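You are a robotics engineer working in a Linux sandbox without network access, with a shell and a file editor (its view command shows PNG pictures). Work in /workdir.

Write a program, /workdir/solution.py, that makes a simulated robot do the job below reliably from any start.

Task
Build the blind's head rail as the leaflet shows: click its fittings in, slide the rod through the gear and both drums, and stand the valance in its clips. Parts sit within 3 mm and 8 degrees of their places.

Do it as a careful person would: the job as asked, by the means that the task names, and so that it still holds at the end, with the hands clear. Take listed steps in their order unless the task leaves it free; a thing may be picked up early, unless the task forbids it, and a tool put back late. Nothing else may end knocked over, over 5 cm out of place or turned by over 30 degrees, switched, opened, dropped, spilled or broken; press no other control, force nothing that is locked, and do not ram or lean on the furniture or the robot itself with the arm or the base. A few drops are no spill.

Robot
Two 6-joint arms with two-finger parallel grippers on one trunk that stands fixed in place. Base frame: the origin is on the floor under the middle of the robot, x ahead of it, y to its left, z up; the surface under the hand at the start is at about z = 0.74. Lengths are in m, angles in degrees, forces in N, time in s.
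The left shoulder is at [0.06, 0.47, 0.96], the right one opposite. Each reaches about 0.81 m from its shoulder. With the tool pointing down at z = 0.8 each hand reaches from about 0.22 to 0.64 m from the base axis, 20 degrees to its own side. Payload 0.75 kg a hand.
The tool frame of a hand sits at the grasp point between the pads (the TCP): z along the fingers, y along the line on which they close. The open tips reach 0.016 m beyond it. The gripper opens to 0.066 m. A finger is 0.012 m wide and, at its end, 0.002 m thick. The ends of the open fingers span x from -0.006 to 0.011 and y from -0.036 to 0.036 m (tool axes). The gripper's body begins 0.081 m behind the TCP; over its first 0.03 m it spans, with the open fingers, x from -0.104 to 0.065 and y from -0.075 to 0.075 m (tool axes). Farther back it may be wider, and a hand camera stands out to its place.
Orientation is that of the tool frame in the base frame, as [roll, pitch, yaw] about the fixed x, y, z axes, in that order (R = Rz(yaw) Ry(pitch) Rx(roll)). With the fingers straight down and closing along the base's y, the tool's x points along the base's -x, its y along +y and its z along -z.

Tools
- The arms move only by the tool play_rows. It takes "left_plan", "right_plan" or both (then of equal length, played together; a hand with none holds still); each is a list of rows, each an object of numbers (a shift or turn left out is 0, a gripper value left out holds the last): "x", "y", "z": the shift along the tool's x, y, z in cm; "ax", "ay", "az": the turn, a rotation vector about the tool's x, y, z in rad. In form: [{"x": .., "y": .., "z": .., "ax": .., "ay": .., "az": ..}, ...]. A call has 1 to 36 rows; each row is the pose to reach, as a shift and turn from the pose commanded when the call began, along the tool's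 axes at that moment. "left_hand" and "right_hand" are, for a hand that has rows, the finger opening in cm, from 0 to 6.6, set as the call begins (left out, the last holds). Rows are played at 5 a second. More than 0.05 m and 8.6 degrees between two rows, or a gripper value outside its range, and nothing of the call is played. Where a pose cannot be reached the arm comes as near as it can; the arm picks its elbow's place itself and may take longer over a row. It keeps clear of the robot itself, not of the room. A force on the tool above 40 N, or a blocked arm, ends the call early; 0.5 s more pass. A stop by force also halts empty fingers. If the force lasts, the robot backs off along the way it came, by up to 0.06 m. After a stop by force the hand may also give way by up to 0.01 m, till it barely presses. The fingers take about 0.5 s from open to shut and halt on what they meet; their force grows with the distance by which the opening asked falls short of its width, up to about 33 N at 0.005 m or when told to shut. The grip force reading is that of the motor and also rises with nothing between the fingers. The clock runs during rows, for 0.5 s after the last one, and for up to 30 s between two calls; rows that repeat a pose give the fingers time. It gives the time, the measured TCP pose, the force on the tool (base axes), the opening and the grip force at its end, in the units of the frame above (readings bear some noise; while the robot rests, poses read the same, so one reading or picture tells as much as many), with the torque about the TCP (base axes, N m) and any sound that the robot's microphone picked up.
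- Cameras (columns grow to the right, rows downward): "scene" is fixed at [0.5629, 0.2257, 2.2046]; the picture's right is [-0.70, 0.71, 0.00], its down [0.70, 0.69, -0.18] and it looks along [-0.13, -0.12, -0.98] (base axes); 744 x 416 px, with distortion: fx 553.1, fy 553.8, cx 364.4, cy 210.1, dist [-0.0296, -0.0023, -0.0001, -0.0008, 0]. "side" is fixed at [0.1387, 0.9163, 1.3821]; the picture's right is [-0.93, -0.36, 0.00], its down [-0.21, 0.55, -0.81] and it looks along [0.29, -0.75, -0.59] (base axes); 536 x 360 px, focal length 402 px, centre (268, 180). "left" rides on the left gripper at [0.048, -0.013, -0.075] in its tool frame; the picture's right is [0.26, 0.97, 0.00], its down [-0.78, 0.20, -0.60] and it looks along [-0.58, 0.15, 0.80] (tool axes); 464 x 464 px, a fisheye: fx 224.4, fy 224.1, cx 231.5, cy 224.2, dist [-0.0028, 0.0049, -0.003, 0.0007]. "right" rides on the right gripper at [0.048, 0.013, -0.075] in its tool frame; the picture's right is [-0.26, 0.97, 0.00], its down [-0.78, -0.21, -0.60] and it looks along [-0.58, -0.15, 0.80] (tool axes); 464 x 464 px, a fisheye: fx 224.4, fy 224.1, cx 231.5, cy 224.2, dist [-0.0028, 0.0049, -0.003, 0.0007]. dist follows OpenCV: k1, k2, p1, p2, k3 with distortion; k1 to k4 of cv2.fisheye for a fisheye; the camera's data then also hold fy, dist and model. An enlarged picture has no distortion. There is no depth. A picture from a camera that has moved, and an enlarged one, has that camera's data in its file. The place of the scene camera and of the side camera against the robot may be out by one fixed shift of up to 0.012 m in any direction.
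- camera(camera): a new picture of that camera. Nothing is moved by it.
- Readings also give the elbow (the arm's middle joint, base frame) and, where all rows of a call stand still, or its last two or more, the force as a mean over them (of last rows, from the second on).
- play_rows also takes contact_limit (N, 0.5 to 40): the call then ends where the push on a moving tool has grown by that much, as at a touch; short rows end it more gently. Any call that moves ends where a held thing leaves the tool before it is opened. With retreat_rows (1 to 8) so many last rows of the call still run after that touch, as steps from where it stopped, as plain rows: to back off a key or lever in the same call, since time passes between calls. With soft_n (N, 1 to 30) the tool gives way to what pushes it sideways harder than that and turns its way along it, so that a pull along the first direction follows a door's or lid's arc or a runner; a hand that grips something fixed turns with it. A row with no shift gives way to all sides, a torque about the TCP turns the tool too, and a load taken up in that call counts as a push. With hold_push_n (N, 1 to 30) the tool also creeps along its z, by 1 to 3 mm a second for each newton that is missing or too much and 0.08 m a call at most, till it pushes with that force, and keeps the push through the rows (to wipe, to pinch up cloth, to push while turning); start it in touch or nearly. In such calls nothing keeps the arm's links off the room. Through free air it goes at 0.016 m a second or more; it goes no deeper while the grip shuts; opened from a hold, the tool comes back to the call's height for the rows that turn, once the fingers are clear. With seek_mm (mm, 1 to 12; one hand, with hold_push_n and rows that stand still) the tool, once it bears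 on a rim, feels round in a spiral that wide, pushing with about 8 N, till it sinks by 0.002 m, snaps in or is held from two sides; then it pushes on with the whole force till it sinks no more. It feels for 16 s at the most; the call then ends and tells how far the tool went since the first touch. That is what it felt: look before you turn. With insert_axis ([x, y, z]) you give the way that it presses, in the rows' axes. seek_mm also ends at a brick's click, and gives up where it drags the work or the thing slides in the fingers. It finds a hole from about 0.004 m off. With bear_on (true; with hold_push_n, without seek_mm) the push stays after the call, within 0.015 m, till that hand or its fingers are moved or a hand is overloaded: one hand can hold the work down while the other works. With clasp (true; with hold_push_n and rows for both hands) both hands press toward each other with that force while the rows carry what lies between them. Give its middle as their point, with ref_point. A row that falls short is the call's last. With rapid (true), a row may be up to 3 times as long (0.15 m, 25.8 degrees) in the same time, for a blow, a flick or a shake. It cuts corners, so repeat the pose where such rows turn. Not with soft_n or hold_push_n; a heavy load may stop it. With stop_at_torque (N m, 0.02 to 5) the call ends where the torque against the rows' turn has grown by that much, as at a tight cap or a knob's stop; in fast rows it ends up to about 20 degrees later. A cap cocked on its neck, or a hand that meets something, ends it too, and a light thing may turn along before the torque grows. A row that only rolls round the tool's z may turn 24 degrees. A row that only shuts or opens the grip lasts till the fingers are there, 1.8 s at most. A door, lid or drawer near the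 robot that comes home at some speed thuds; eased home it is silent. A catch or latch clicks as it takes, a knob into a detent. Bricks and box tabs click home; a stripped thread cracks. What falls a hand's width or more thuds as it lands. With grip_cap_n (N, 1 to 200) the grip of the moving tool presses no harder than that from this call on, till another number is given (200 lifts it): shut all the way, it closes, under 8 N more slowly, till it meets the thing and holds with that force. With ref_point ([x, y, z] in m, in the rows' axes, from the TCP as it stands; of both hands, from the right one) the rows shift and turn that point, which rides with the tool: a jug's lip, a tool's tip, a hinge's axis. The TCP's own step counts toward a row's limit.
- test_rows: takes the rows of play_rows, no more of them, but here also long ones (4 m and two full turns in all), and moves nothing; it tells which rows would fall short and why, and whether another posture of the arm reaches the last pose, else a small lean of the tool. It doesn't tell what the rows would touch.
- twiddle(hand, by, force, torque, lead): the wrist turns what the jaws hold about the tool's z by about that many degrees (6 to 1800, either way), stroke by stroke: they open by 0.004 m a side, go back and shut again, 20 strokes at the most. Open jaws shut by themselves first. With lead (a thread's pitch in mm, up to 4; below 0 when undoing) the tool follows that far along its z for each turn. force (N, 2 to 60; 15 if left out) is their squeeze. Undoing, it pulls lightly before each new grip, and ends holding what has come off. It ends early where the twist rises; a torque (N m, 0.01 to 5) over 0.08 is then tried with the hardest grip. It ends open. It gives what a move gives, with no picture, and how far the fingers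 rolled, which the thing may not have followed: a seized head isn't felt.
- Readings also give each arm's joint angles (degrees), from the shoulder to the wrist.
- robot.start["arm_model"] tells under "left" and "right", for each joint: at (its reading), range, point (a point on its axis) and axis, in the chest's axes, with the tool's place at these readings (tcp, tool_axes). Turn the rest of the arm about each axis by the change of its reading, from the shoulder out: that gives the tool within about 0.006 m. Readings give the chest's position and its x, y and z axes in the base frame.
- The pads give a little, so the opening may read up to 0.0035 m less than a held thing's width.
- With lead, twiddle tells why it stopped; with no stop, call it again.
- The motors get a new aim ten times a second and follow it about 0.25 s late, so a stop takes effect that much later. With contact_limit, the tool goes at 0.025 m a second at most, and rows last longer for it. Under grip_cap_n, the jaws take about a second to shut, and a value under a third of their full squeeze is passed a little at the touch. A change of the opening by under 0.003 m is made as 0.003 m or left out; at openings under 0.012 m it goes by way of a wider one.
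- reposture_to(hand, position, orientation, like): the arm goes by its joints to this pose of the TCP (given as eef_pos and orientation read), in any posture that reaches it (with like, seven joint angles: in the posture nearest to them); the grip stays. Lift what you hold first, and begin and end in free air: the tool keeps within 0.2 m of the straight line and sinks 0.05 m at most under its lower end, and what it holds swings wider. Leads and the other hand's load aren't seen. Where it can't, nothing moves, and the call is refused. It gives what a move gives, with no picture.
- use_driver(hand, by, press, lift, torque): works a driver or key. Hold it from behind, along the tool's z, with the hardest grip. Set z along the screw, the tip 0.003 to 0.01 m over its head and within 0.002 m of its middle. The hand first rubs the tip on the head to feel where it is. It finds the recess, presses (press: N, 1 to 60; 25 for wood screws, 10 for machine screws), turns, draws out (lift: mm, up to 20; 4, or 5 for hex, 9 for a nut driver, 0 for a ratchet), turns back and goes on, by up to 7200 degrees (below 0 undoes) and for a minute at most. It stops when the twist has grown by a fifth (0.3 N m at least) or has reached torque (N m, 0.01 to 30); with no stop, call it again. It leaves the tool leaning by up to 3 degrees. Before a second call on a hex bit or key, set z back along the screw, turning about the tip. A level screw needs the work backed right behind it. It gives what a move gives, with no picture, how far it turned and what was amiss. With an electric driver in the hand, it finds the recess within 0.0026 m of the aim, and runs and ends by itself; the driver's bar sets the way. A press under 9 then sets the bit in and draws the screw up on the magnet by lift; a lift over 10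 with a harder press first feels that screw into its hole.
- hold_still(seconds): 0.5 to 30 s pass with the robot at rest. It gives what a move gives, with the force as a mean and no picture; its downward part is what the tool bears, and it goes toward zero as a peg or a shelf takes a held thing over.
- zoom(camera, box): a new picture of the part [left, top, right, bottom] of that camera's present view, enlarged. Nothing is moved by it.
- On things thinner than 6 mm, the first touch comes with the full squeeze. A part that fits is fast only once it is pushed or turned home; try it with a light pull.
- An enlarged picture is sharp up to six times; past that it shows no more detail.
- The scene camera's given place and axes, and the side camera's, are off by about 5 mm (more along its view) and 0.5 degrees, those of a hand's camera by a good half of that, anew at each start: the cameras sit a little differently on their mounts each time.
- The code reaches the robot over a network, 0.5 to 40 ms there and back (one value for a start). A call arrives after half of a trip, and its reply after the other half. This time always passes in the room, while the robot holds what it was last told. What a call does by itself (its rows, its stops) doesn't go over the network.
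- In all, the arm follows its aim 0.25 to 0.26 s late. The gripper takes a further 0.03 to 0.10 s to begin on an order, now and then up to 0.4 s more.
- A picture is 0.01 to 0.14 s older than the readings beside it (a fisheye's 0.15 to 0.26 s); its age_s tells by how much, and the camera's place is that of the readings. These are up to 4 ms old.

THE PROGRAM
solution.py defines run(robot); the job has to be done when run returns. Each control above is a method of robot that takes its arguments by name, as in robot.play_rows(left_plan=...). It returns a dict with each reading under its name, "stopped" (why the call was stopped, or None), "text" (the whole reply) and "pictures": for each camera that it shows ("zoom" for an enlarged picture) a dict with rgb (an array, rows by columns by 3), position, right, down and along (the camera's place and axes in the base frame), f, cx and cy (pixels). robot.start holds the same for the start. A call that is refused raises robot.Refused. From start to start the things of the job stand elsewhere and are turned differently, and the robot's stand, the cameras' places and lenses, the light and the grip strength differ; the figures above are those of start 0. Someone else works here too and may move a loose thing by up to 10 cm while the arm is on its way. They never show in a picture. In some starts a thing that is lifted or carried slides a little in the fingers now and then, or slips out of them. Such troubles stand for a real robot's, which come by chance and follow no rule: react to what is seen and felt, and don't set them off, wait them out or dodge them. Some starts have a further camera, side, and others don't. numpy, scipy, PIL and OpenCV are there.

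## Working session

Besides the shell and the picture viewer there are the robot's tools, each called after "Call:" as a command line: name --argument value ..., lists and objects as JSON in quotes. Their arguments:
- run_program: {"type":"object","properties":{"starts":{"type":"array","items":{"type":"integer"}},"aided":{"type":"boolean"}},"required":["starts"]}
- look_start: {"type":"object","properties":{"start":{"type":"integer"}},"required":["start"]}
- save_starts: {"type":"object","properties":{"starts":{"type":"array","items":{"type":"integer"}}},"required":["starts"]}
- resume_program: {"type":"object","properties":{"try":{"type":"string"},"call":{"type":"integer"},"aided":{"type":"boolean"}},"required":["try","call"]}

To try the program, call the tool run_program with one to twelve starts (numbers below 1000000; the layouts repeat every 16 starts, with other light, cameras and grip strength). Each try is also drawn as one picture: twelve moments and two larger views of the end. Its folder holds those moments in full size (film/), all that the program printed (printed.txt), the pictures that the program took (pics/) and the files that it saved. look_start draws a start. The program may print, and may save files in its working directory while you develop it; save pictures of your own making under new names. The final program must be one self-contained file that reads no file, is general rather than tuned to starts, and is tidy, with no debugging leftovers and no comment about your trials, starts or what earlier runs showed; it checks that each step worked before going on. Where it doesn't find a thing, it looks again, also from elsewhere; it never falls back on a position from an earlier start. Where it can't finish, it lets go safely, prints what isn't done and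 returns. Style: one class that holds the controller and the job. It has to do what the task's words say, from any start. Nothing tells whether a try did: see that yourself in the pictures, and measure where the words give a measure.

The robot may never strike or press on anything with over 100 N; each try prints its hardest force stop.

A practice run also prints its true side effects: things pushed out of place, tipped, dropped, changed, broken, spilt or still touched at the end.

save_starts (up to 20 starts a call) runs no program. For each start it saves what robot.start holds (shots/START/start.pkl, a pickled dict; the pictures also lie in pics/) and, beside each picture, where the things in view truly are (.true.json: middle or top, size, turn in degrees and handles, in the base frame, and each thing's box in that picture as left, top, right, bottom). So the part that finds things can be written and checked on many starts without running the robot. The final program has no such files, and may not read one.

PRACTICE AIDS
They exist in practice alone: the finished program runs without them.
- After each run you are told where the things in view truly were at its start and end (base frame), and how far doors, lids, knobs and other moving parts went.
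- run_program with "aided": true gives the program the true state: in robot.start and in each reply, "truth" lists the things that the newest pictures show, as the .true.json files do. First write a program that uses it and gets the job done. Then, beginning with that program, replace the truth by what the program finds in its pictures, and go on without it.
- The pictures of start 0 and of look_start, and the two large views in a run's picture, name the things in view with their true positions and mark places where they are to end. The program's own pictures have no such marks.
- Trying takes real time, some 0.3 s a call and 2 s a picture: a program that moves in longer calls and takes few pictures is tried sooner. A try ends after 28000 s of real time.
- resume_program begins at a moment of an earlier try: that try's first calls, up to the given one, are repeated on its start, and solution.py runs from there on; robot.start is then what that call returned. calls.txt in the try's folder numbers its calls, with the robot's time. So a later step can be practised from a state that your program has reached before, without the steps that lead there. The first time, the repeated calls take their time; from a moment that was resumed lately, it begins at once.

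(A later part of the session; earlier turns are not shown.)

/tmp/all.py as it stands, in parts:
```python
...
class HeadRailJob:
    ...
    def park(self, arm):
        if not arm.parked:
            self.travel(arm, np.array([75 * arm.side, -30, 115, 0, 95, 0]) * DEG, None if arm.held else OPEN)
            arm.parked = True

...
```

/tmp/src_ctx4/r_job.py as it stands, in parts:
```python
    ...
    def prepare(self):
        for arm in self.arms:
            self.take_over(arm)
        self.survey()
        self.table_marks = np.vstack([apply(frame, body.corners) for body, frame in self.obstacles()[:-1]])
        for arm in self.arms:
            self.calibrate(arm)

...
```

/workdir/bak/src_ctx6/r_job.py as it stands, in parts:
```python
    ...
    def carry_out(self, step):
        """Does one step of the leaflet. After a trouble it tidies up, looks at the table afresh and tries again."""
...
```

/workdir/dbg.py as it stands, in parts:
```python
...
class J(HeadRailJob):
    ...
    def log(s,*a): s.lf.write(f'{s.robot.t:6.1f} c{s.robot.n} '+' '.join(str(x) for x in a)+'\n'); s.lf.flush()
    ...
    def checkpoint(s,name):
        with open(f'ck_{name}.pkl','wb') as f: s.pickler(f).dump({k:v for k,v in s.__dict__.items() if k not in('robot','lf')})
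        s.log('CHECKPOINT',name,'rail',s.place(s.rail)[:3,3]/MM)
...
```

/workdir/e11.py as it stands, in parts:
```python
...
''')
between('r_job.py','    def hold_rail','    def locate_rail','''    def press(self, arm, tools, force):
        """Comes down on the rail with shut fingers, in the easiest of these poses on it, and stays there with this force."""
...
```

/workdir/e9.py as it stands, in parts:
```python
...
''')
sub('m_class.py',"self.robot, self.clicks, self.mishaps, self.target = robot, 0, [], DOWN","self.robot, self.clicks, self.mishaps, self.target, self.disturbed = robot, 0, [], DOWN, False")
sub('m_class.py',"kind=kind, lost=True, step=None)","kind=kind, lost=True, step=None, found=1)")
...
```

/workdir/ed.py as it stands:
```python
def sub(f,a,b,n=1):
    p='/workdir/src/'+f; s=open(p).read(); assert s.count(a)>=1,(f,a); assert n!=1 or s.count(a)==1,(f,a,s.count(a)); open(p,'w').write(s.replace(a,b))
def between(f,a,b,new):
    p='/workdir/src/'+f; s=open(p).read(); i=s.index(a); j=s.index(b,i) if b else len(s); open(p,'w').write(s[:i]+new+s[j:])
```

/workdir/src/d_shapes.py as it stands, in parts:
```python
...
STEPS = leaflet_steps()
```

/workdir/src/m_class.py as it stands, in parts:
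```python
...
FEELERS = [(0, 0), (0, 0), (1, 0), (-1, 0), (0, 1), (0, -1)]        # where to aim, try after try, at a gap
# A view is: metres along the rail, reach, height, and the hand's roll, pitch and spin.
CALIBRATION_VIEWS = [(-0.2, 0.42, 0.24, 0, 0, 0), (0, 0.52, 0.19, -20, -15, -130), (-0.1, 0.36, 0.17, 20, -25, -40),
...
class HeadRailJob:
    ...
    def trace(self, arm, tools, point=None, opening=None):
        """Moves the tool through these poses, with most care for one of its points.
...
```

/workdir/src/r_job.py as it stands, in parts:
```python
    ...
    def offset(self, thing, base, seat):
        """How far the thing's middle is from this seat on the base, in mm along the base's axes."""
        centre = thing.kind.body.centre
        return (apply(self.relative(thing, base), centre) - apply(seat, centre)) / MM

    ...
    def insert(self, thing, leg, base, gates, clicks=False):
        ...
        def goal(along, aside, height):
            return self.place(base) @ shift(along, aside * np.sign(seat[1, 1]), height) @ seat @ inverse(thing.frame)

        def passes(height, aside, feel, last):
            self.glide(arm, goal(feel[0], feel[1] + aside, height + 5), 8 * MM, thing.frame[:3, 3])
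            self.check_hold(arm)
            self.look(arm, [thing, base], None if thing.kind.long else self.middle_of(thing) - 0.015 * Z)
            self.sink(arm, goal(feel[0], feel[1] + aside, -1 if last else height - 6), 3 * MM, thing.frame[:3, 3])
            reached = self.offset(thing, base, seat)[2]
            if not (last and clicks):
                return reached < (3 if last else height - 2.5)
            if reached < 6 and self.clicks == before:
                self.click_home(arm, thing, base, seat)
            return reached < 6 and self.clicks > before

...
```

```bash
cd /workdir && for r in 92; do echo == $r; sed -n '/CHECKPOINT s8/,/CHECKPOINT s10/p' runs/033_start$r/log.txt | grep -E "PICK|PUT|INSERT|offset|bear|SOUND|TROUBLE|NOTE|SHIFT|in hand|CHECK" | cut -c1-130; done
```

```text
== 92
 738.8 c381 CHECKPOINT s8 rail [461.6 150.7 740.3]
 738.8 c381 PICK plat right w51 o66 tw0 legs2 cost3.9 [554.4 -87.9 745.5] z [ 3.6  4.9 -7.9]
 771.4 c391   in hand [-2.5 -0.4  0.9 -0.  -0.6  0. ]
 771.4 c391 PUT plat [330.  30. 740.]
 794.6 c401 PICK plat left w11 o27 tw0 legs1 cost0.3 [330.   30.  758.3] z [ -0.   0. -10.]
 827.9 c415   in hand [-1.1  0.1 -0.4 -0.1  1.5  0. ]
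 827.9 c415 INSERT plat on rail release16 z [  0.3  -0.  -10. ]
 845.7 c424   offset [-0.9 -0.8 35.5] [-0.   0.7  0.3]
 852.7 c430   offset [ 0.1  0.2 35.2] [-0.1 -0.3 -0.2]
 857.5 c434   offset [ 0.5  0.1 35.4] [ 0.2  0.2 -0. ]
 863.3 c439   offset [-2.8 -0.6 35.1] [-0.   0.2 -0.1]
 868.1 c443   offset [ 0.4  1.2 35.4] [ 0.8 -0.2 -0. ]
 872.9 c447   offset [-0.7  1.5 34.8] [ 0.2  0.  -0.3]
 872.9 c447 TROUBLE the end plate does not go in
 876.5 c449 PUT plat [331.2  30.2 740. ]
 905.6 c470 PICK plat left w11 o27 tw0 legs1 cost0.4 [331.2  30.2 758.4] z [ 2.5  0.5 -9.7]
 934.6 c479   in hand [-0.1  0.1  0.1 -0.3  0.9 -0.4]
 934.6 c479 INSERT plat on rail release16 z [-2.4 -0.1 -9.7]
 951.2 c488   offset [-0.   0.1 36.8] [0.3 0.2 0. ]
 955.8 c492   offset [-0.5 -0.3 30.4] [ 0.   0.1 -0. ]
 959.8 c495   offset [ 0.1 -0.6 -0.2] [-0.1  0.1 -0. ]
 961.7 c496   bear 22 [ 0.2  0.1 -0.4 -0.1 -0.1  0. ]
 964.5 c498   bear 30 [ 0.2 -0.  -0.4 -0.  -0.1  0. ]
 967.4 c500   bear 36 [ 0.1 -0.1 -0.8  0.1 -0.2 -0.1]
 968.3 c501   offset [ 0.5 -0.5 -0.6] [ 0.2 -0.  -0. ]
 968.3 c501 TROUBLE it does not click this way up
 972.5 c503 PUT plat [332.3  30.1 776.7]
1000.5 c521 PICK plat right w51 o66 tw0 legs3 cost5.1 [ 390.4 -143.4  745.5] z [ -0.  -0. -10.]
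1034.1 c532   in hand [-1.1 -0.1  0.1  0.1  0.8  0.4]
1034.1 c532 PUT plat [377.2 -66.3 745.5]
1053.6 c541 PICK plat left w51 o66 tw0 legs2 cost3.6 [360.  -60.  745.5] z [ 5.7 -2.1 -7.9]
1086.5 c552   in hand [-1.4 -0.   1.  -0.2  0.3  0.1]
1086.5 c552 PUT plat [480. 520. 740.]
1105.1 c559 PICK plat left w11 o27 tw0 legs1 cost0.4 [480.  520.  758.3] z [  0.  -0. -10.]
1121.2 c567   in hand [-1.7  0.  -0.9  1.   0.3  0.3]
1121.2 c567 INSERT plat on rail release26 z [  0.1   0.2 -10. ]
1129.1 c572   offset [ 0.2 -0.3 36.1] [ 0.1  0.2 -0.1]
1136.0 c578   offset [-0.4  0.2 35.6] [0.4 0.4 0.2]
1142.9 c584   offset [ 0.7  0.6 36.2] [ 0.1 -0.3 -0. ]
1147.6 c588   offset [-2.  -0.1 35.3] [0.2 0.  0. ]
1152.4 c592   offset [-1.1 -0.4 35.3] [ 0.2  0.1 -0.2]
1157.1 c596   offset [-1.4  1.9 34.6] [ 0.2  0.1 -0.2]
1157.1 c596 TROUBLE the end plate does not go in
1160.5 c598 PUT plat [478.9 520.2 740. ]
1177.5 c614 PICK plat left w11 o27 tw0 legs1 cost0.5 [478.9 520.2 758.3] z [-1.1 -0.7 -9.9]
1200.7 c621   in hand [-1.8  0.1 -0.1 -0.1 -0.7  0.2]
1200.7 c621 INSERT plat on rail release16 z [ 1.5  0.1 -9.9]
1216.5 c630   offset [ 0.2 -0.  35.4] [ 0.2  0.3 -0.2]
1222.3 c635   offset [-1.5 -0.8 31.6] [-0.3  0.1  0.3]
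1227.3 c639   offset [ 0.4 -0.9 -0.7] [-0.3 -0.1  0.3]
1229.2 c640   bear 22 [-0.1  0.1 -0.5  0.1 -0.2 -0.1]
1232.0 c642   bear 30 [-0.2 -0.1 -0.1  0.1 -0.2  0. ]
1234.9 c644   bear 36 [-0.1  0.4 -0.5 -0.  -0.  -0.1]
1235.8 c645   offset [ 0.3 -1.7 -0.8] [0.2 0.6 0.3]
1235.8 c645 TROUBLE it does not click this way up
1240.0 c647 PUT plat [478.  520.  776.7]
1262.5 c665 PICK plat left w51 o66 tw0 legs3 cost6.8 [478.1 520.  758.3] z [ 4.  -6.8 -6.1]
1296.6 c676   in hand [-1.3  0.1 -0.6 -0.6  0.7  0.5]
1296.6 c676 PUT plat [360.8 444.1 745.5]
1318.1 c685 PICK plat left w51 o66 tw0 legs2 cost3.6 [370.  460.  745.5] z [-3.  -5.3 -7.9]
1340.7 c697   in hand [-2.   0.5  0.8  0.3 -0.3  0.3]
1340.7 c697 PUT plat [480. 520. 740.]
1349.2 c699   SHIFT plat held [ 0.6 -0.3 -2.4  0.7  1.7  0.3]
1360.4 c706 PICK plat left w11 o27 tw0 legs1 cost0.5 [480.  520.  758.3] z [-2.2 -1.3 -9.7]
1376.2 c714   in hand [ 0.5 -0.1  1.8  0.8  0.5  0.1]
1376.2 c714 INSERT plat on rail release26 z [-2.5  0.1 -9.7]
1383.8 c719   offset [-0.2 -1.4 30.6] [-0.1  0.2 -0.2]
1385.6 c721   SHIFT plat held [ 1.5  0.1  0.3 -0.1 -0.6  0. ]
1391.1 c725   offset [ 0.1 -0.6  1.9] [ 0.   0.2 -0.1]
1393.0 c726   SOUND heard: snap
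1393.0 c726   bear 22 [ 0.1 -0.2 -1.9 -0.  -0.3 -0. ]
1397.4 c730 CHECKPOINT s9 rail [458.4 152.1 740.3]
1397.4 c730 PICK plat right w51 o66 tw0 legs3 cost6.5 [330.4  30.2 758.3] z [-1.1  7.8 -6.1]
1426.7 c739   in hand [-1.1  0.1  0.9  0.4  1.9  0.2]
1426.7 c739 PUT plat [ 404.1 -131.8  745.5]
1447.8 c748 PICK plat right w51 o66 tw0 legs2 cost3.3 [ 390.  -120.   745.5] z [ 4.7 -3.9 -7.9]
1468.3 c757   in hand [-0.3  0.1  1.4  0.   0.  -0. ]
1468.3 c757 PUT plat [300. -10. 740.]
1483.8 c763 PICK plat right w11 o27 tw0 legs1 cost0.1 [300.  -10.  758.3] z [ 1.3  0.2 -9.9]
1500.0 c773   in hand [-0.3 -0.   0.5  0.5  1.2 -0.8]
1500.0 c773 INSERT plat on rail release26 z [ 1.1 -0.  -9.9]
1511.3 c781   offset [-1.5  1.8 36.4] [ 0.3  0.3 -0.3]
1518.1 c787   offset [-0.4  0.2 35.2] [ 0.1  0.1 -0.1]
1524.7 c793   offset [ 0.1  0.7 35.6] [ 0.3 -0.  -0.3]
1531.7 c799   offset [-2.7  1.2 36.1] [ 0.3  0.2 -0.2]
1534.8 c802   offset [-1.4  2.1 36.6] [ 0.4  0.  -0.2]
1541.6 c808   offset [-0.8  1.  34.8] [ 0.4  0.1 -0.3]
1541.6 c808 TROUBLE the end plate does not go in
1545.1 c810 PUT plat [301.1 -10.3 740. ]
1570.9 c830 PICK plat right w11 o27 tw0 legs1 cost0.2 [301.1 -10.3 758.3] z [ 2.6  0.4 -9.7]
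1597.4 c841   in hand [-0.7 -0.   0.9  0.4 -0.2 -0.1]
1597.4 c841 INSERT plat on rail release26 z [ 2.6  0.2 -9.7]
1608.4 c849   offset [-0.9  0.5 32.8] [-0.4  0.3 -0. ]
1615.9 c855   offset [-1.3  1.5  2.6] [0.  0.3 0.3]
1617.8 c856   SOUND heard: snap
1617.8 c856   bear 22 [-0.3 -1.1 -2.6 -0.2  0.3  0. ]
1622.5 c860 CHECKPOINT s10 rail [459.7 152.7 740.3]
```

```bash
cd /workdir && cat > e12.py <<'E'
from ed import *
sub('r_job.py','''            reached = self.offset(thing, base, seat)[2]
            if not (last and clicks):''','''            if not (last or aside) and self.offset(thing, base, seat)[2] > height - 2.5:
                self.trace(arm, [goal(feel[0], across, height - 6) for across in SWEEP], thing.frame[:3, 3])
            reached = self.offset(thing, base, seat)[2]
            if not (last and clicks):''')
sub('m_class.py',"# A view is:","SWEEP = 2.5 * np.sin(np.linspace(0, 2 * math.pi, 21))               # mm across a gap, while bearing on its rim\n# A view is:")
E
python3 e12.py; cat > x13.py <<'E'
def run(robot):
    j=J(robot); t0=time.time()
    try:
        j.prepare(); j.checkpoint('prep')
        for k in (9,10): j.carry_out(STEPS[k]); j.checkpoint(f's{k}')
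        for arm in j.arms: j.park(arm)
        j.log('DONE')
    except Exception: j.log(traceback.format_exc())
    j.log('real',time.time()-t0,'cpu',time.process_time())
E
python3 mk.py dbg.py x13.py; grep -n "point" src/m_class.py | sed -n 1,12p
```

```text
114:    def trace(self, arm, tools, point=None, opening=None):
115:        """Moves the tool through these poses, with most care for one of its points.
123:        rates = joint_rates(arm.chain, path[-1], apply(tools[-1], TIP[:3, 3] if point is None else point))
132:    def glide(self, arm, tool, step=12 * MM, point=None, opening=None):
137:        self.trace(arm, [nudge(here, way * share) for share in (*(np.arange(1, count) / count), 1 - 0.3 / count, 1)], point, opening)
139:    def sink(self, arm, tool, step, point=None):
146:            self.trace(arm, [pose(height * Z) @ tool], point)
148:        self.trace(arm, [pose(up * Z) @ tool for up in heights], point)
153:    def bear_down(self, arm, force, point):
154:        """Builds up this downward force at a point, from where the arm stands. It stays till the arm is moved."""
156:        torques = -force * joint_rates(arm.chain, arm.joints, point)[2]
```

Call:
run_program --starts '[92,95,60,66,71,76]' --aided true

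```text
start 92: the program ran to its end; ended at 739 s after 322 calls; force stops 0; side effects: none; picture: runs/034_start92/film.png
truly, at the start (base frame, m): head rail middle [0.47, 0.16, 0.761], turned -90.0 degrees; ladder drum middle [0.265, 0.219, 0.753], turned 76.0 degrees; ladder drum middle [0.343, 0.387, 0.757], turned 104.0 degrees; tilt rod middle [0.554, 0.206, 0.759], turned -80.0 degrees; valance middle [0.597, 0.214, 0.772], turned -80.0 degrees; tilt gear middle [0.374, 0.496, 0.753], turned 97.0 degrees; cord lock middle [0.303, 0.018, 0.756], turned -82.0 degrees; drum cradle middle [0.442, 0.577, 0.757], turned 76.0 degrees; drum cover middle [0.38, -0.04, 0.75], turned 94.0 degrees; end plate middle [0.554, -0.086, 0.745], turned -126.0 degrees; drum cradle middle [0.458, 0.491, 0.757], turned 120.0 degrees; drum cover middle [0.521, -0.165, 0.75], turned -74.0 degrees; end plate middle [0.39, -0.142, 0.745], turned -131.0 degrees; valance clip middle [0.469, 0.423, 0.748], turned -113.0 degrees; valance clip middle [0.379, 0.075, 0.748], turned -107.0 degrees; valance clip middle [0.302, -0.152, 0.748], turned -74.0 degrees
truly, at the end (base frame, m): head rail middle [0.46, 0.152, 0.761], turned -89.0 degrees; ladder drum middle [0.265, 0.219, 0.753], turned 76.0 degrees; ladder drum middle [0.343, 0.387, 0.757], turned 104.0 degrees; tilt rod middle [0.554, 0.206, 0.759], turned -80.0 degrees; valance middle [0.597, 0.214, 0.772], turned -80.0 degrees; tilt gear middle [0.374, 0.496, 0.753], turned 97.0 degrees; cord lock middle [0.303, 0.018, 0.756], turned -82.0 degrees; drum cradle middle [0.442, 0.577, 0.757], turned 76.0 degrees; drum cover middle [0.38, -0.04, 0.75], turned 94.0 degrees; end plate middle [0.456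, 0.364, 0.762], turned -89.0 degrees; drum cradle middle [0.458, 0.491, 0.757], turned 120.0 degrees; drum cover middle [0.521, -0.165, 0.75], turned -74.0 degrees; end plate middle [0.464, -0.061, 0.762], turned -89.0 degrees; valance clip middle [0.469, 0.423, 0.748], turned -113.0 degrees; valance clip middle [0.379, 0.075, 0.748], turned -107.0 degrees; valance clip middle [0.302, -0.152, 0.748], turned -74.0 degrees
While fitting the left end plate: it does not click this way up.
While fitting the left end plate: it does not click this way up.

start 95: the program ran to its end; ended at 873 s after 401 calls; force stops 0; side effects: none; picture: runs/034_start95/film.png
truly, at the start (base frame, m): head rail middle [0.425, 0.131, 0.761], turned -90.0 degrees; ladder drum middle [0.278, 0.01, 0.753], turned -136.0 degrees; ladder drum middle [0.205, 0.35, 0.753], turned -94.0 degrees; tilt rod middle [0.505, 0.243, 0.759], turned -84.0 degrees; valance middle [0.548, 0.248, 0.772], turned -84.0 degrees; tilt gear middle [0.262, 0.453, 0.753], turned 147.0 degrees; cord lock middle [0.33, -0.036, 0.756], turned -103.0 degrees; drum cradle middle [0.241, 0.583, 0.757], turned 118.0 degrees; drum cover middle [0.245, -0.118, 0.75], turned 102.0 degrees; end plate middle [0.34, -0.125, 0.745], turned 166.0 degrees; drum cradle middle [0.372, 0.676, 0.757], turned 81.0 degrees; drum cover middle [0.563, -0.266, 0.75], turned 53.0 degrees; end plate middle [0.321, -0.207, 0.745], turned -78.0 degrees; valance clip middle [0.443, 0.522, 0.748], turned 127.0 degrees; valance clip middle [0.354, 0.349, 0.748], turned -103.0 degrees; valance clip middle [0.356, 0.231, 0.748], turned 10.0 degrees
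truly, at the end (base frame, m): head rail middle [0.43, 0.127, 0.761], turned -90.0 degrees; ladder drum middle [0.278, 0.01, 0.753], turned -136.0 degrees; ladder drum middle [0.205, 0.35, 0.753], turned -94.0 degrees; tilt rod middle [0.505, 0.243, 0.759], turned -84.0 degrees; valance middle [0.548, 0.248, 0.772], turned -84.0 degrees; tilt gear middle [0.262, 0.453, 0.753], turned 147.0 degrees; cord lock middle [0.33, -0.036, 0.756], turned -103.0 degrees; drum cradle middle [0.241, 0.583, 0.757], turned 118.0 degrees; drum cover middle [0.245, -0.118, 0.75], turned 102.0 degrees; end plate middle [0.429, 0.34, 0.762], turned 90.0 degrees; drum cradle middle [0.372, 0.676, 0.757], turned 81.0 degrees; drum cover middle [0.563, -0.266, 0.75], turned 53.0 degrees; end plate middle [0.431, -0.085, 0.762], turned 90.0 degrees; valance clip middle [0.443, 0.522, 0.748], turned 127.0 degrees; valance clip middle [0.354, 0.349, 0.748], turned -103.0 degrees; valance clip middle [0.356, 0.231, 0.748], turned 10.0 degrees
While fitting the left end plate: it does not click this way up.
While fitting the left end plate: the end plate does not go in.
While fitting the left end plate: it does not click this way up.

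start 60: the program ran to its end; ended at 554 s after 237 calls; force stops 0; side effects: none; picture: runs/034_start60/film.png
truly, at the start (base frame, m): head rail middle [0.47, 0.16, 0.761], turned -90.0 degrees; ladder drum middle [0.265, 0.219, 0.753], turned 76.0 degrees; ladder drum middle [0.343, 0.387, 0.757], turned 104.0 degrees; tilt rod middle [0.554, 0.206, 0.759], turned -80.0 degrees; valance middle [0.597, 0.214, 0.772], turned -80.0 degrees; tilt gear middle [0.374, 0.496, 0.753], turned 97.0 degrees; cord lock middle [0.303, 0.018, 0.756], turned -82.0 degrees; drum cradle middle [0.442, 0.577, 0.757], turned 76.0 degrees; drum cover middle [0.38, -0.04, 0.75], turned 94.0 degrees; end plate middle [0.554, -0.086, 0.745], turned -126.0 degrees; drum cradle middle [0.458, 0.491, 0.757], turned 120.0 degrees; drum cover middle [0.521, -0.165, 0.75], turned -74.0 degrees; end plate middle [0.39, -0.142, 0.745], turned -131.0 degrees; valance clip middle [0.469, 0.423, 0.748], turned -113.0 degrees; valance clip middle [0.379, 0.075, 0.748], turned -107.0 degrees; valance clip middle [0.302, -0.152, 0.748], turned -74.0 degrees
truly, at the end (base frame, m): head rail middle [0.465, 0.147, 0.761], turned -89.0 degrees; ladder drum middle [0.265, 0.219, 0.753], turned 76.0 degrees; ladder drum middle [0.342, 0.388, 0.757], turned 103.0 degrees; tilt rod middle [0.554, 0.206, 0.759], turned -80.0 degrees; valance middle [0.597, 0.214, 0.772], turned -80.0 degrees; tilt gear middle [0.374, 0.496, 0.753], turned 97.0 degrees; cord lock middle [0.303, 0.018, 0.756], turned -82.0 degrees; drum cradle middle [0.442, 0.577, 0.757], turned 76.0 degrees; drum cover middle [0.38, -0.04, 0.75], turned 94.0 degrees; end plate middle [0.469, -0.066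, 0.762], turned -89.0 degrees; drum cradle middle [0.458, 0.491, 0.757], turned 120.0 degrees; drum cover middle [0.521, -0.165, 0.75], turned -74.0 degrees; end plate middle [0.46, 0.359, 0.762], turned 91.0 degrees; valance clip middle [0.469, 0.423, 0.748], turned -113.0 degrees; valance clip middle [0.379, 0.075, 0.748], turned -108.0 degrees; valance clip middle [0.302, -0.152, 0.748], turned -74.0 degrees
While fitting the left end plate: it does not click this way up.

start 66: the program ran to its end; ended at 750 s after 313 calls; force stops 0; side effects: none; picture: runs/034_start66/film.png
truly, at the start (base frame, m): head rail middle [0.518, 0.245, 0.761], turned -90.0 degrees; ladder drum middle [0.308, 0.348, 0.753], turned 124.0 degrees; ladder drum middle [0.301, 0.587, 0.753], turned 116.0 degrees; tilt rod middle [0.595, 0.229, 0.759], turned -89.0 degrees; valance middle [0.638, 0.23, 0.772], turned -89.0 degrees; tilt gear middle [0.659, 0.51, 0.753], turned 76.0 degrees; cord lock middle [0.466, -0.087, 0.756], turned -53.0 degrees; drum cradle middle [0.441, 0.692, 0.757], turned 148.0 degrees; drum cover middle [0.322, -0.144, 0.75], turned 132.0 degrees; end plate middle [0.642, -0.085, 0.745], turned 7.0 degrees; drum cradle middle [0.352, 0.687, 0.757], turned -159.0 degrees; drum cover middle [0.328, 0.029, 0.75], turned 22.0 degrees; end plate middle [0.358, 0.128, 0.745], turned 96.0 degrees; valance clip middle [0.329, 0.221, 0.748], turned 20.0 degrees; valance clip middle [0.423, 0.567, 0.748], turned -25.0 degrees; valance clip middle [0.448, 0.326, 0.751], turned -21.0 degrees
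truly, at the end (base frame, m): head rail middle [0.515, 0.246, 0.761], turned -90.0 degrees; ladder drum middle [0.308, 0.348, 0.753], turned 124.0 degrees; ladder drum middle [0.301, 0.587, 0.753], turned 116.0 degrees; tilt rod middle [0.595, 0.229, 0.759], turned -89.0 degrees; valance middle [0.638, 0.23, 0.772], turned -89.0 degrees; tilt gear middle [0.659, 0.51, 0.753], turned 76.0 degrees; cord lock middle [0.466, -0.087, 0.756], turned -53.0 degrees; drum cradle middle [0.441, 0.692, 0.757], turned 148.0 degrees; drum cover middle [0.322, -0.144, 0.75], turned 132.0 degrees; end plate middle [0.515, 0.034, 0.762], turned -90.0 degrees; drum cradle middle [0.352, 0.687, 0.757], turned -159.0 degrees; drum cover middle [0.328, 0.029, 0.75], turned 22.0 degrees; end plate middle [0.516, 0.459, 0.762], turned -90.0 degrees; valance clip middle [0.329, 0.221, 0.748], turned 20.0 degrees; valance clip middle [0.423, 0.567, 0.748], turned -25.0 degrees; valance clip middle [0.448, 0.326, 0.751], turned -21.0 degrees
While fitting the left end plate: it does not click this way up.
While fitting the right end plate: it does not click this way up.

start 71: the program ran to its end; ended at 750 s after 322 calls; force stops 0; side effects: none; picture: runs/034_start71/film.png
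truly, at the start (base frame, m): head rail middle [0.419, 0.262, 0.761], turned -93.0 degrees; ladder drum middle [0.514, 0.694, 0.753], turned -117.0 degrees; ladder drum middle [0.217, 0.447, 0.753], turned -149.0 degrees; tilt rod middle [0.492, 0.26, 0.759], turned -90.0 degrees; valance middle [0.535, 0.26, 0.772], turned -90.0 degrees; tilt gear middle [0.398, 0.559, 0.753], turned 176.0 degrees; cord lock middle [0.286, 0.123, 0.756], turned 5.0 degrees; drum cradle middle [0.44, 0.662, 0.757], turned -118.0 degrees; drum cover middle [0.614, -0.03, 0.75], turned 56.0 degrees; end plate middle [0.425, -0.077, 0.745], turned -170.0 degrees; drum cradle middle [0.323, 0.593, 0.757], turned 31.0 degrees; drum cover middle [0.337, -0.067, 0.75], turned -100.0 degrees; end plate middle [0.251, -0.098, 0.745], turned 127.0 degrees; valance clip middle [0.258, -0.004, 0.748], turned 124.0 degrees; valance clip middle [0.589, 0.278, 0.748], turned 95.0 degrees; valance clip middle [0.233, 0.139, 0.748], turned -169.0 degrees
truly, at the end (base frame, m): head rail middle [0.46, 0.242, 0.761], turned -107.0 degrees; ladder drum middle [0.514, 0.694, 0.753], turned -117.0 degrees; ladder drum middle [0.217, 0.447, 0.753], turned -149.0 degrees; tilt rod middle [0.523, 0.257, 0.759], turned -104.0 degrees; valance middle [0.564, 0.247, 0.772], turned -104.0 degrees; tilt gear middle [0.398, 0.559, 0.753], turned 176.0 degrees; cord lock middle [0.286, 0.123, 0.756], turned 5.0 degrees; drum cradle middle [0.44, 0.662, 0.757], turned -118.0 degrees; drum cover middle [0.614, -0.03, 0.75], turned 56.0 degrees; end plate middle [0.399, 0.038, 0.762], turned -107.0 degrees; drum cradle middle [0.323, 0.593, 0.757], turned 31.0 degrees; drum cover middle [0.337, -0.067,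 0.75], turned -100.0 degrees; end plate middle [0.521, 0.445, 0.762], turned 73.0 degrees; valance clip middle [0.258, -0.004, 0.748], turned 124.0 degrees; valance clip middle [0.599, 0.274, 0.748], turned 92.0 degrees; valance clip middle [0.233, 0.139, 0.748], turned -169.0 degrees
While fitting the right end plate: it does not click this way up.
While fitting the right end plate: the fingers missed the end plate.
While fitting the right end plate: the fingers missed the end plate.
While fitting the right end plate: the fingers missed the end plate.

start 76: the program ran to its end; ended at 843 s after 398 calls; force stops 0; side effects: none; picture: runs/034_start76/film.png
truly, at the start (base frame, m): head rail middle [0.47, 0.16, 0.761], turned -90.0 degrees; ladder drum middle [0.265, 0.219, 0.753], turned 76.0 degrees; ladder drum middle [0.343, 0.387, 0.757], turned 104.0 degrees; tilt rod middle [0.554, 0.206, 0.759], turned -80.0 degrees; valance middle [0.597, 0.214, 0.772], turned -80.0 degrees; tilt gear middle [0.374, 0.496, 0.753], turned 97.0 degrees; cord lock middle [0.303, 0.018, 0.756], turned -82.0 degrees; drum cradle middle [0.442, 0.577, 0.757], turned 76.0 degrees; drum cover middle [0.38, -0.04, 0.75], turned 94.0 degrees; end plate middle [0.554, -0.086, 0.745], turned -126.0 degrees; drum cradle middle [0.458, 0.491, 0.757], turned 120.0 degrees; drum cover middle [0.521, -0.165, 0.75], turned -74.0 degrees; end plate middle [0.39, -0.142, 0.745], turned -131.0 degrees; valance clip middle [0.469, 0.423, 0.748], turned -113.0 degrees; valance clip middle [0.379, 0.075, 0.748], turned -107.0 degrees; valance clip middle [0.302, -0.152, 0.748], turned -74.0 degrees
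truly, at the end (base frame, m): head rail middle [0.516, 0.191, 0.761], turned -100.0 degrees; ladder drum middle [0.265, 0.219, 0.753], turned 76.0 degrees; ladder drum middle [0.343, 0.39, 0.756], turned 104.0 degrees; tilt rod middle [0.58, 0.21, 0.759], turned -92.0 degrees; valance middle [0.624, 0.208, 0.772], turned -92.0 degrees; tilt gear middle [0.374, 0.496, 0.753], turned 97.0 degrees; cord lock middle [0.303, 0.018, 0.756], turned -82.0 degrees; drum cradle middle [0.442, 0.577, 0.757], turned 76.0 degrees; drum cover middle [0.38, -0.04, 0.75], turned 94.0 degrees; end plate middle [0.481, -0.019, 0.762], turned -100.0 degrees; drum cradle middle [0.458, 0.491, 0.757], turned 120.0 degrees; drum cover middle [0.521, -0.165, 0.75], turned -74.0 degrees; end plate middle [0.551, 0.4, 0.762], turned -100.0 degrees; valance clip middle [0.469, 0.43, 0.748], turned -97.0 degrees; valance clip middle [0.383, 0.073, 0.748], turned -109.0 degrees; valance clip middle [0.302, -0.152, 0.748], turned -74.0 degrees
While fitting the left end plate: the left arm was stopped: stopped in row 26 (left hand): the arm was blocked (hand on something outside); the commanded pose is now the measured one.
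While fitting the left end plate: the fingers missed the end plate.
While fitting the left end plate: the fingers missed the end plate.
While fitting the left end plate: the end plate does not go in.
While fitting the right end plate: it does not click this way up.
```

```bash
cd /workdir && ls runs | tail -20 && cat runs/034_start71/log.txt | cut -c1-220 | head -150
```

```text
032_start78
032_start83
033_start84
033_start85
033_start86
033_start87
033_start88
033_start89
033_start90
033_start91
033_start92
033_start93
033_start94
033_start95
034_start60
034_start66
034_start71
034_start76
034_start92
034_start95
   1.4 c2 SURVEY
  18.8 c14   lost []
  34.5 c16   look1 rail63[-9.9  1.2  1. ] rest52[-9.8 -4.1  1.5] vala95 rod80 crad66 crad72 gear65 boar71 drum58
  39.6 c18   look2 rail67[ 1.8  0.1 -0.7] rest57[ 3.   0.4 -1.1] boar66 rod68 vala89 lock55 crad53 crad54 gear43 cove74
  43.9 c20   look3 rail72[-0.6  1.2 -0.8] vala90[-0.4  2.1 -1. ] rest59 crad55 rod54 crad59 gear53 boar89
  50.1 c22   look4 boar64[ 2.  -0.1 -1.4] vala90[ 1.9 -0.6  0.4] rest59 crad65 crad63 rail59 rod65 gear61 drum60 clip42
  55.9 c24   look5 rail67[ 0.1 -0.2 -0.1] rest74[ 0.1 -0.2  0.1] vala95 rod54 boar74 lock59 clip55 cove66 clip48 clip46
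  79.9 c29   look6 rail56[ 7.4 -1.3 -1.2] vala66[ 7.3 -1.9  1.5] rest48 rod73 cove74 clip51 plat52 plat79 cove63
  87.1 c31   look7 rail60[ 1.4  0.7 -1.5] boar68[ 1.3  0.7 -1.4] rest55 rod79 lock57 vala84 cove74 plat74 clip75 drum39
  92.1 c33   look8 rail38[-1.9  1.2 -1.6] boar73[-2.2  0.6 -0.4] cove70 lock56 plat80 clip53 vala44 rest44 plat81 clip48
  98.3 c35   look9 rail50[ 0.  -0.4  1.2] lock61[-0.1 -0.4  1.5] clip64 cove73 plat62 cove66 plat57 clip52
 103.9 c37   look10 rail50[1.9 0.5 2. ] cove72[1.4 0.7 0.9] lock67 clip78 plat72 cove65 vala80 plat40
 103.9 c37 RAIL at [418.  261.5 740. ]
 103.9 c37 RAIL now [418.  261.5 740. ]
 103.9 c37 CHECKPOINT prep rail [418.  261.5 740. ]
 103.9 c37 PICK plat right w51 o66 tw0 legs2 cost3.1 [249.1 -98.7 745.5] z [-3.6  4.9 -7.9]
 112.3 c39   look11 plat81[ 0.2 -0.2 -0.1] clip68[0.4 0.1 0.1]
 116.5 c41   sink 1 [ 0.6 -0.1 14.3] -> [ 0.2 -0.   0.9 -0.1 -0.1 -0. ] 0.68
 117.9 c42   fingers 0.0 -> 49.8
 120.8 c44   look12 plat78[ 0.2 -0.3 -0.7]
 120.8 c44   in hand [-1.4  0.   1.1  0.3 -0.  -0. ]
 120.8 c44 PUT plat [250.  50. 740.]
 130.2 c47   look13 plat79[ 0.2 -0.2 -0. ] lock66[ 1.1 -0.7 -0.5] boar77 clip74
 134.5 c49   sink 1 [-0.5  0.4  9.4] -> [ 1.2  0.8  1.6 -0.2 -0.6 -0.1] 0.7
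 135.8 c50   fingers 65.8 -> 65.8
 138.3 c51 PICK plat left w11 o27 tw0 legs1 cost-0.0 [250.   50.  758.3] z [ -0.   0. -10.]
 159.8 c56   look14 plat53[3.6 0.6 1.9] lock66[1.2 0.7 2.2] clip70 clip66
 163.8 c58   sink 1 [ 0.2  0.  30.2] -> [ 0.2  0.  -0.3 -0.  -0.1  0.2] 0.64
 165.1 c59   fingers 0.0 -> 9.8
 168.1 c61   look15 plat67[-0.  -0.3 -0.3]
 168.1 c61   in hand [ 0.   0.2  0.2 -0.1  0.5 -0.1]
 168.1 c61 INSERT plat on rail release26 z [  0.1  -0.  -10. ]
 174.1 c63   look16 rail74[-0.6  0.2 -0.4] plat59[ 0.1 -0.  -0.1] crad71 gear64 rest62
 176.6 c65   look17 plat58[ 0. -0.  0.] rail59[1.2 0.3 0.5] gear51 rest44
 182.3 c69   sink 4 [-0.4  0.2 10. ] -> [-1.7  0.1 -0.5  0.3  0.4  0.2] 0.49
 182.3 c69   offset [ 0.  -1.7 30.5] [-0.4  0.2  0.2]
 182.3 c69   offset [ 0.  -1.7 30.5] [-0.4  0.2  0.2]
 184.1 c71   look18 plat60[ 0.1 -0.  -0. ] rail56[ 0.3  0.2 -0.1] gear50
 189.8 c75   sink 4 [ 0.3  0.1 11.7] -> [ 0.2  0.1  1.7  0.4  0.1 -0.4] 0.62
 189.8 c75   offset [-0.   0.2  0.7] [-0.1  0.4 -0.4]
 191.7 c76   SOUND heard: snap
 191.7 c76   bear 22 [-0.1 -0.1 -1.4  0.   0.   0.1]
 194.0 c78   fingers 25.8 -> 25.8
 196.5 c80   look19 rail64[-2.1  0.4  0.4] plat67[-2.3 -0.2  1.9] gear58 rest58 vala93
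 196.5 c80   seated True [-212.4    0.     4.6] [ 1.1  0.1 -0.7]
 196.5 c80 CHECKPOINT s9 rail [417.7 261.1 740. ]
 196.5 c80 PICK plat right w51 o66 tw0 legs2 cost3.2 [424.7 -78.6 745.5] z [ 6.   1.1 -7.9]
 215.3 c84   look20 plat58[-1.1  0.  -0.5] cove61[-1.4 -0.3 -0.3] rail56
 222.6 c89   sink 4 [-1.  -0.7 12.8] -> [-0.  -0.3  0.6 -0.3 -0.  -0.2] 0.73
 223.9 c90   fingers 0.0 -> 49.8
 226.8 c92   look21 plat72[0.2 0.2 0.6]
 226.8 c92   in hand [-1.6 -0.1  1.7  0.   4.8  0.1]
 226.8 c92 PUT plat [350.   0. 740.]
 234.9 c94   look22 plat78[ 0.   0.1 -0.3] rail59[ 0.   0.3 -0.3] rest72 lock70
 240.2 c97   sink 2 [-0.1 -1.3  8.4] -> [ 0.8  0.3  3.   0.3  0.  -0.2] 0.78
 241.5 c98   fingers 65.8 -> 65.8
 244.0 c99 PICK plat left w11 o27 tw0 legs1 cost0.1 [350.    0.  758.3] z [ 1.3  0.2 -9.9]
 264.2 c104   look23 plat59[ 0.3 -1.7 -0.3] rail64[ 0.5 -1.  -0.2] clip72 cove63
 271.6 c109   sink 4 [-0.2 -2.8 23.4] -> [ 1.2 -1.8  3.5 -0.1 -0.6 -0.2] 0.65
 274.4 c111   fingers 0.0 -> 9.8
 277.3 c113   look24 plat61[ 0.5 -0.2 -0.6]
 277.3 c113   in hand [-0.6  0.2  2.  -0.3  0.5 -0.3]
 277.3 c113 INSERT plat on rail release26 z [ 1.2 -0.  -9.9]
 280.1 c115   look25 rail71[-1.   0.5 -1.3] plat57[ 0.   0.1 -0.1] rest53 boar76 rod53
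 282.5 c117   look26 plat59[-0.  -0.1  0. ] rail73[ 0.8 -0.4  0.5] cove67
 288.3 c121   sink 4 [-0.2  0.2 11.8] -> [ 0.8 -1.   5.8 -0.5 -0.2 -0. ] 0.8
 288.3 c121   offset [ 1.   0.9 36.8] [ 0.2 -0.5 -0. ]
 293.4 c122   offset [ 2.2  1.3 36.8] [ 0.6 -0.4 -0.2]
 294.7 c124   look27 plat60[-0.1  0.   0.5] rail74[-1.3  1.   0.6] cove60
 299.9 c128   sink 4 [-0.1  0.1  6.2] -> [ 0.1  0.8 -0.   0.   0.5  0.1] 0.8
 299.9 c128   offset [-0.8  0.  31. ] [-0.5  0.   0.1]
 299.9 c128   offset [-0.8  0.  31. ] [-0.5  0.   0.1]
 301.6 c130   look28 plat61[0. 0. 0.] rail69[ 0.3 -0.5  0.3]
 307.0 c134   sink 4 [-0.4  1.1  9. ] -> [ 0.2 -0.2  1.5  0.   0.1 -0. ] 0.84
 307.0 c134   offset [0.2 0.2 0.5] [-0.1  0.  -0. ]
 308.9 c135   bear 22 [-0.   0.3 -1.1  0.1  0.1  0. ]
 311.7 c137   bear 30 [ 0.3  0.5 -1.4 -0.1 -0.1 -0. ]
 314.7 c139   bear 36 [ 0.6 -0.2 -0.3 -0.3 -0.1  0. ]
 315.9 c140   offset [-0.2  0.1 -0.5] [-0.1 -0.2 -0.2]
 315.9 c140 TROUBLE it does not click this way up
 320.1 c142 PUT plat [350.1  -0.8 776.7]
 322.4 c144   look29 plat60[0.  0.  0.1] rail74[ 0.1  0.7 -0.4] cove64 lock72
 326.7 c146   sink 1 [-0.3  0.6  9.4] -> [ 0.   0.2  1.9  0.1 -0.2  0. ] 0.81
 328.0 c147   fingers 27.0 -> 26.9
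 330.5 c148 SURVEY
 341.1 c159   lost []
 341.1 c159 PICK plat right w51 o66 tw0 legs3 cost6.8 [350.1  -0.8 758.3] z [-1.3  7.8 -6.1]
 365.7 c162   look30 plat64[1.  1.8 1.5] rail52[2.6 1.1 2.4] vala52 lock54
 369.5 c164   sink 1 [ 0.2 -0.6 23.1] -> [ 0.7  0.5  0.1 -0.3 -0.3  0.1] 0.63
 370.8 c165   fingers 0.0 -> 49.8
 373.7 c167   look31 plat77[-0.2  0.9 -0.9]
 373.7 c167   in hand [1.4 0.  0.4 0.5 3.4 0.6]
 373.7 c167 PUT plat [453.2 -68.1 745.5]
 385.2 c170   SHIFT plat held [ 2.4  0.1 -1.   0.  -9.4 -0.5]
 385.2 c170   look32 plat77[-0.  0.  0.] rail62[-1.8 -0.8 -1.6] cove72 vala68
 390.6 c173   sink 2 [-1.  -0.6  9. ] -> [ 0.3  0.2  2.6 -0.1 -0.2  0.2] 0.68
 392.3 c174   fingers 55.8 -> 55.8
 395.2 c175 PICK plat left w51 o66 tw0 legs2 cost3.5 [450.  -50.  745.5] z [ 1.1 -6.  -7.9]
 415.8 c180   look33 plat77[0.1 0.6 0.7] rail60[-0.5  1.1  0.8]
 423.2 c185   sink 4 [-2.7  2.5 12.7] -> [ 5.9 -2.  14.6 -0.8 -1.3  0.2] 1.0
 426.2 c187   fingers 0.0 -> 0.0
 427.7 c188   fingers 66.0 -> 65.9
 427.7 c188 TROUBLE the fingers missed the end plate
 431.5 c190 INSPECT plat [450.4 -50.4 740. ]
 451.0 c195   look34 vala86[-1.2  0.2 -1.1] lock54[-1.  -0.3 -0.9] rest56
 451.0 c197   NOTE plat [450.5 -50.4 745.5] -> [451.1 -48.9 745.5] up [-1.  0.  0.] f0.63 c0.73 m4.4
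 451.0 c198   look35 plat64[-0.  -0.  -0.3] cove69[ 0.1  0.5 -0.4] cove69 rest58
 451.0 c198   -> True
 451.0 c198 PICK plat left w51 o66 tw0 legs2 cost4.1 [451.1 -49.4 745.5] z [ 1.1 -6.  -7.9]
 473.8 c203   look36 plat80[-0.4 -1.2 -2.4] rail47[ 0.7 -0.8 -2. ]
 479.8 c207   sink 3 [-1.2  2.1 11.9] -> [ 5.9 -2.5 15.6 -0.7 -1.3 -0. ] 1.0
 482.9 c209   fingers 0.0 -> 0.0
 484.4 c210   fingers 66.0 -> 65.9
 484.4 c210 TROUBLE the fingers missed the end plate
 488.2 c212 INSPECT plat [450.8 -49.6 740. ]
 507.6 c217   look37 vala85[-0.6 -1.3 -2.2] lock53[-0.6 -1.3 -1.7] cove75
 507.6 c219   NOTE plat [450.9 -49.6 745.5] -> [452.5 -48.  745.5] up [-1. -0.  0.] f0.61 c0.71 m4.2
 507.6 c220   look38 plat63[-0.1  0.   1.4] cove49[0.8 0.  0.8] cove67 rest56
 507.6 c220   -> True
 507.6 c220 PICK plat right w51 o66 tw0 legs3 cost5.1 [451.7 -48.3 745.5] z [-0.5  2.6 -9.7]
 516.9 c222   look39 plat66[-0.1 -1.1 -0.1] rail26[-0.5 -0.9 -0.6] cove32 cove44
 520.6 c224   sink 1 [-0.5 -0.8 10. ] -> [ 1.1  1.   1.1  0.4 -0.1  0. ] 0.52
 523.3 c226   fingers 0.0 -> 49.8
 526.2 c228   look40 plat79[ 0.5 -0.7  0.4]
 526.2 c228   in hand [ 0.3 -0.3  0.7 -0.3 -0.3  0.1]
 526.2 c228 PUT plat [346.8 -18.1 745.5]
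 532.0 c230   look41 plat75[-0.1 -0.2  0.3] rail19[ 1.4 -0.2  0.7] rest71 rod74
 538.6 c234   sink 3 [ 0.2  1.2 10. ] -> [ 0.4 -0.5  1.3 -0.3 -0.4  0.2] 0.47
 540.8 c235   fingers 65.8 -> 65.8
 543.8 c236 PICK plat left w51 o66 tw0 legs2 cost3.3 [350.    0.  745.5] z [-1.1 -6.  -7.9]
 566.0 c241   look42 plat82[-1.1 -1.2 -0.4] rail7[-0.2  0.6 -0.4] cove64 clip59
 573.5 c246   sink 4 [ 0.8 -0.  14.6] -> [ 6.3 -5.1 17.  -1.7 -0.9  0.2] 1.0
 576.5 c248   fingers 0.0 -> 0.0
 578.0 c249   fingers 66.0 -> 65.9
 578.0 c249 TROUBLE the fingers missed the end plate
 581.8 c251 SURVEY
 591.7 c262   NOTE rest [517.2 258.6 752.8] -> [546.6 248.8 752.9] up [ 0. -0.  1.] f0.52 c0.66 m8.1
 591.7 c262   NOTE rail [418.4 261.4 761.4] -> [459.1 240.3 761.2] up [0. 0. 1.] f0.71 c0.83 m13.1
 591.7 c262   NOTE plat [348.6  -1.7 745.5] -> [349.5  -2.1 745.5] up [-1.  0.  0.] f0.84 c0.87 m6.8
 591.7 c262   NOTE clip [589.3 276.6 747.9] -> [609.8 272.  747.9] up [ 1.  0. -0.] f0.50 c0.23 m2.0
 591.7 c262   lost []
 591.7 c262 PICK plat left w51 o66 tw0 legs3 cost4.7 [349.5  -2.1 745.5] z [-0.2 -1.3 -9.9]
 623.5 c265   look43 plat57[0.9 0.1 1.3] rail62[0.4 0.6 1.1] cove83 clip71
 630.5 c270   sink 4 [-0.2  2.1  7.6] -> [-0.1  0.5 -0.8 -0.2  0.3 -0.2] 0.85
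 631.8 c271   fingers 0.0 -> 49.8
 634.8 c273   look44 plat70[-0.  -0.1  1.5]
 634.8 c273   in hand [ 0.4  0.  -1.3  0.9  2.2 -0. ]
 634.8 c273 PUT plat [380.8 374.1 745.5]
 649.9 c275   look45 plat67[0. 0. 0.] boar69[1.  0.5 0. ] rail78 gear59
 654.2 c277   sink 1 [-0.6  0.5  8.2] -> [ 0.6 -0.3  1.8 -0.1 -0.1 -0.2] 0.73
```

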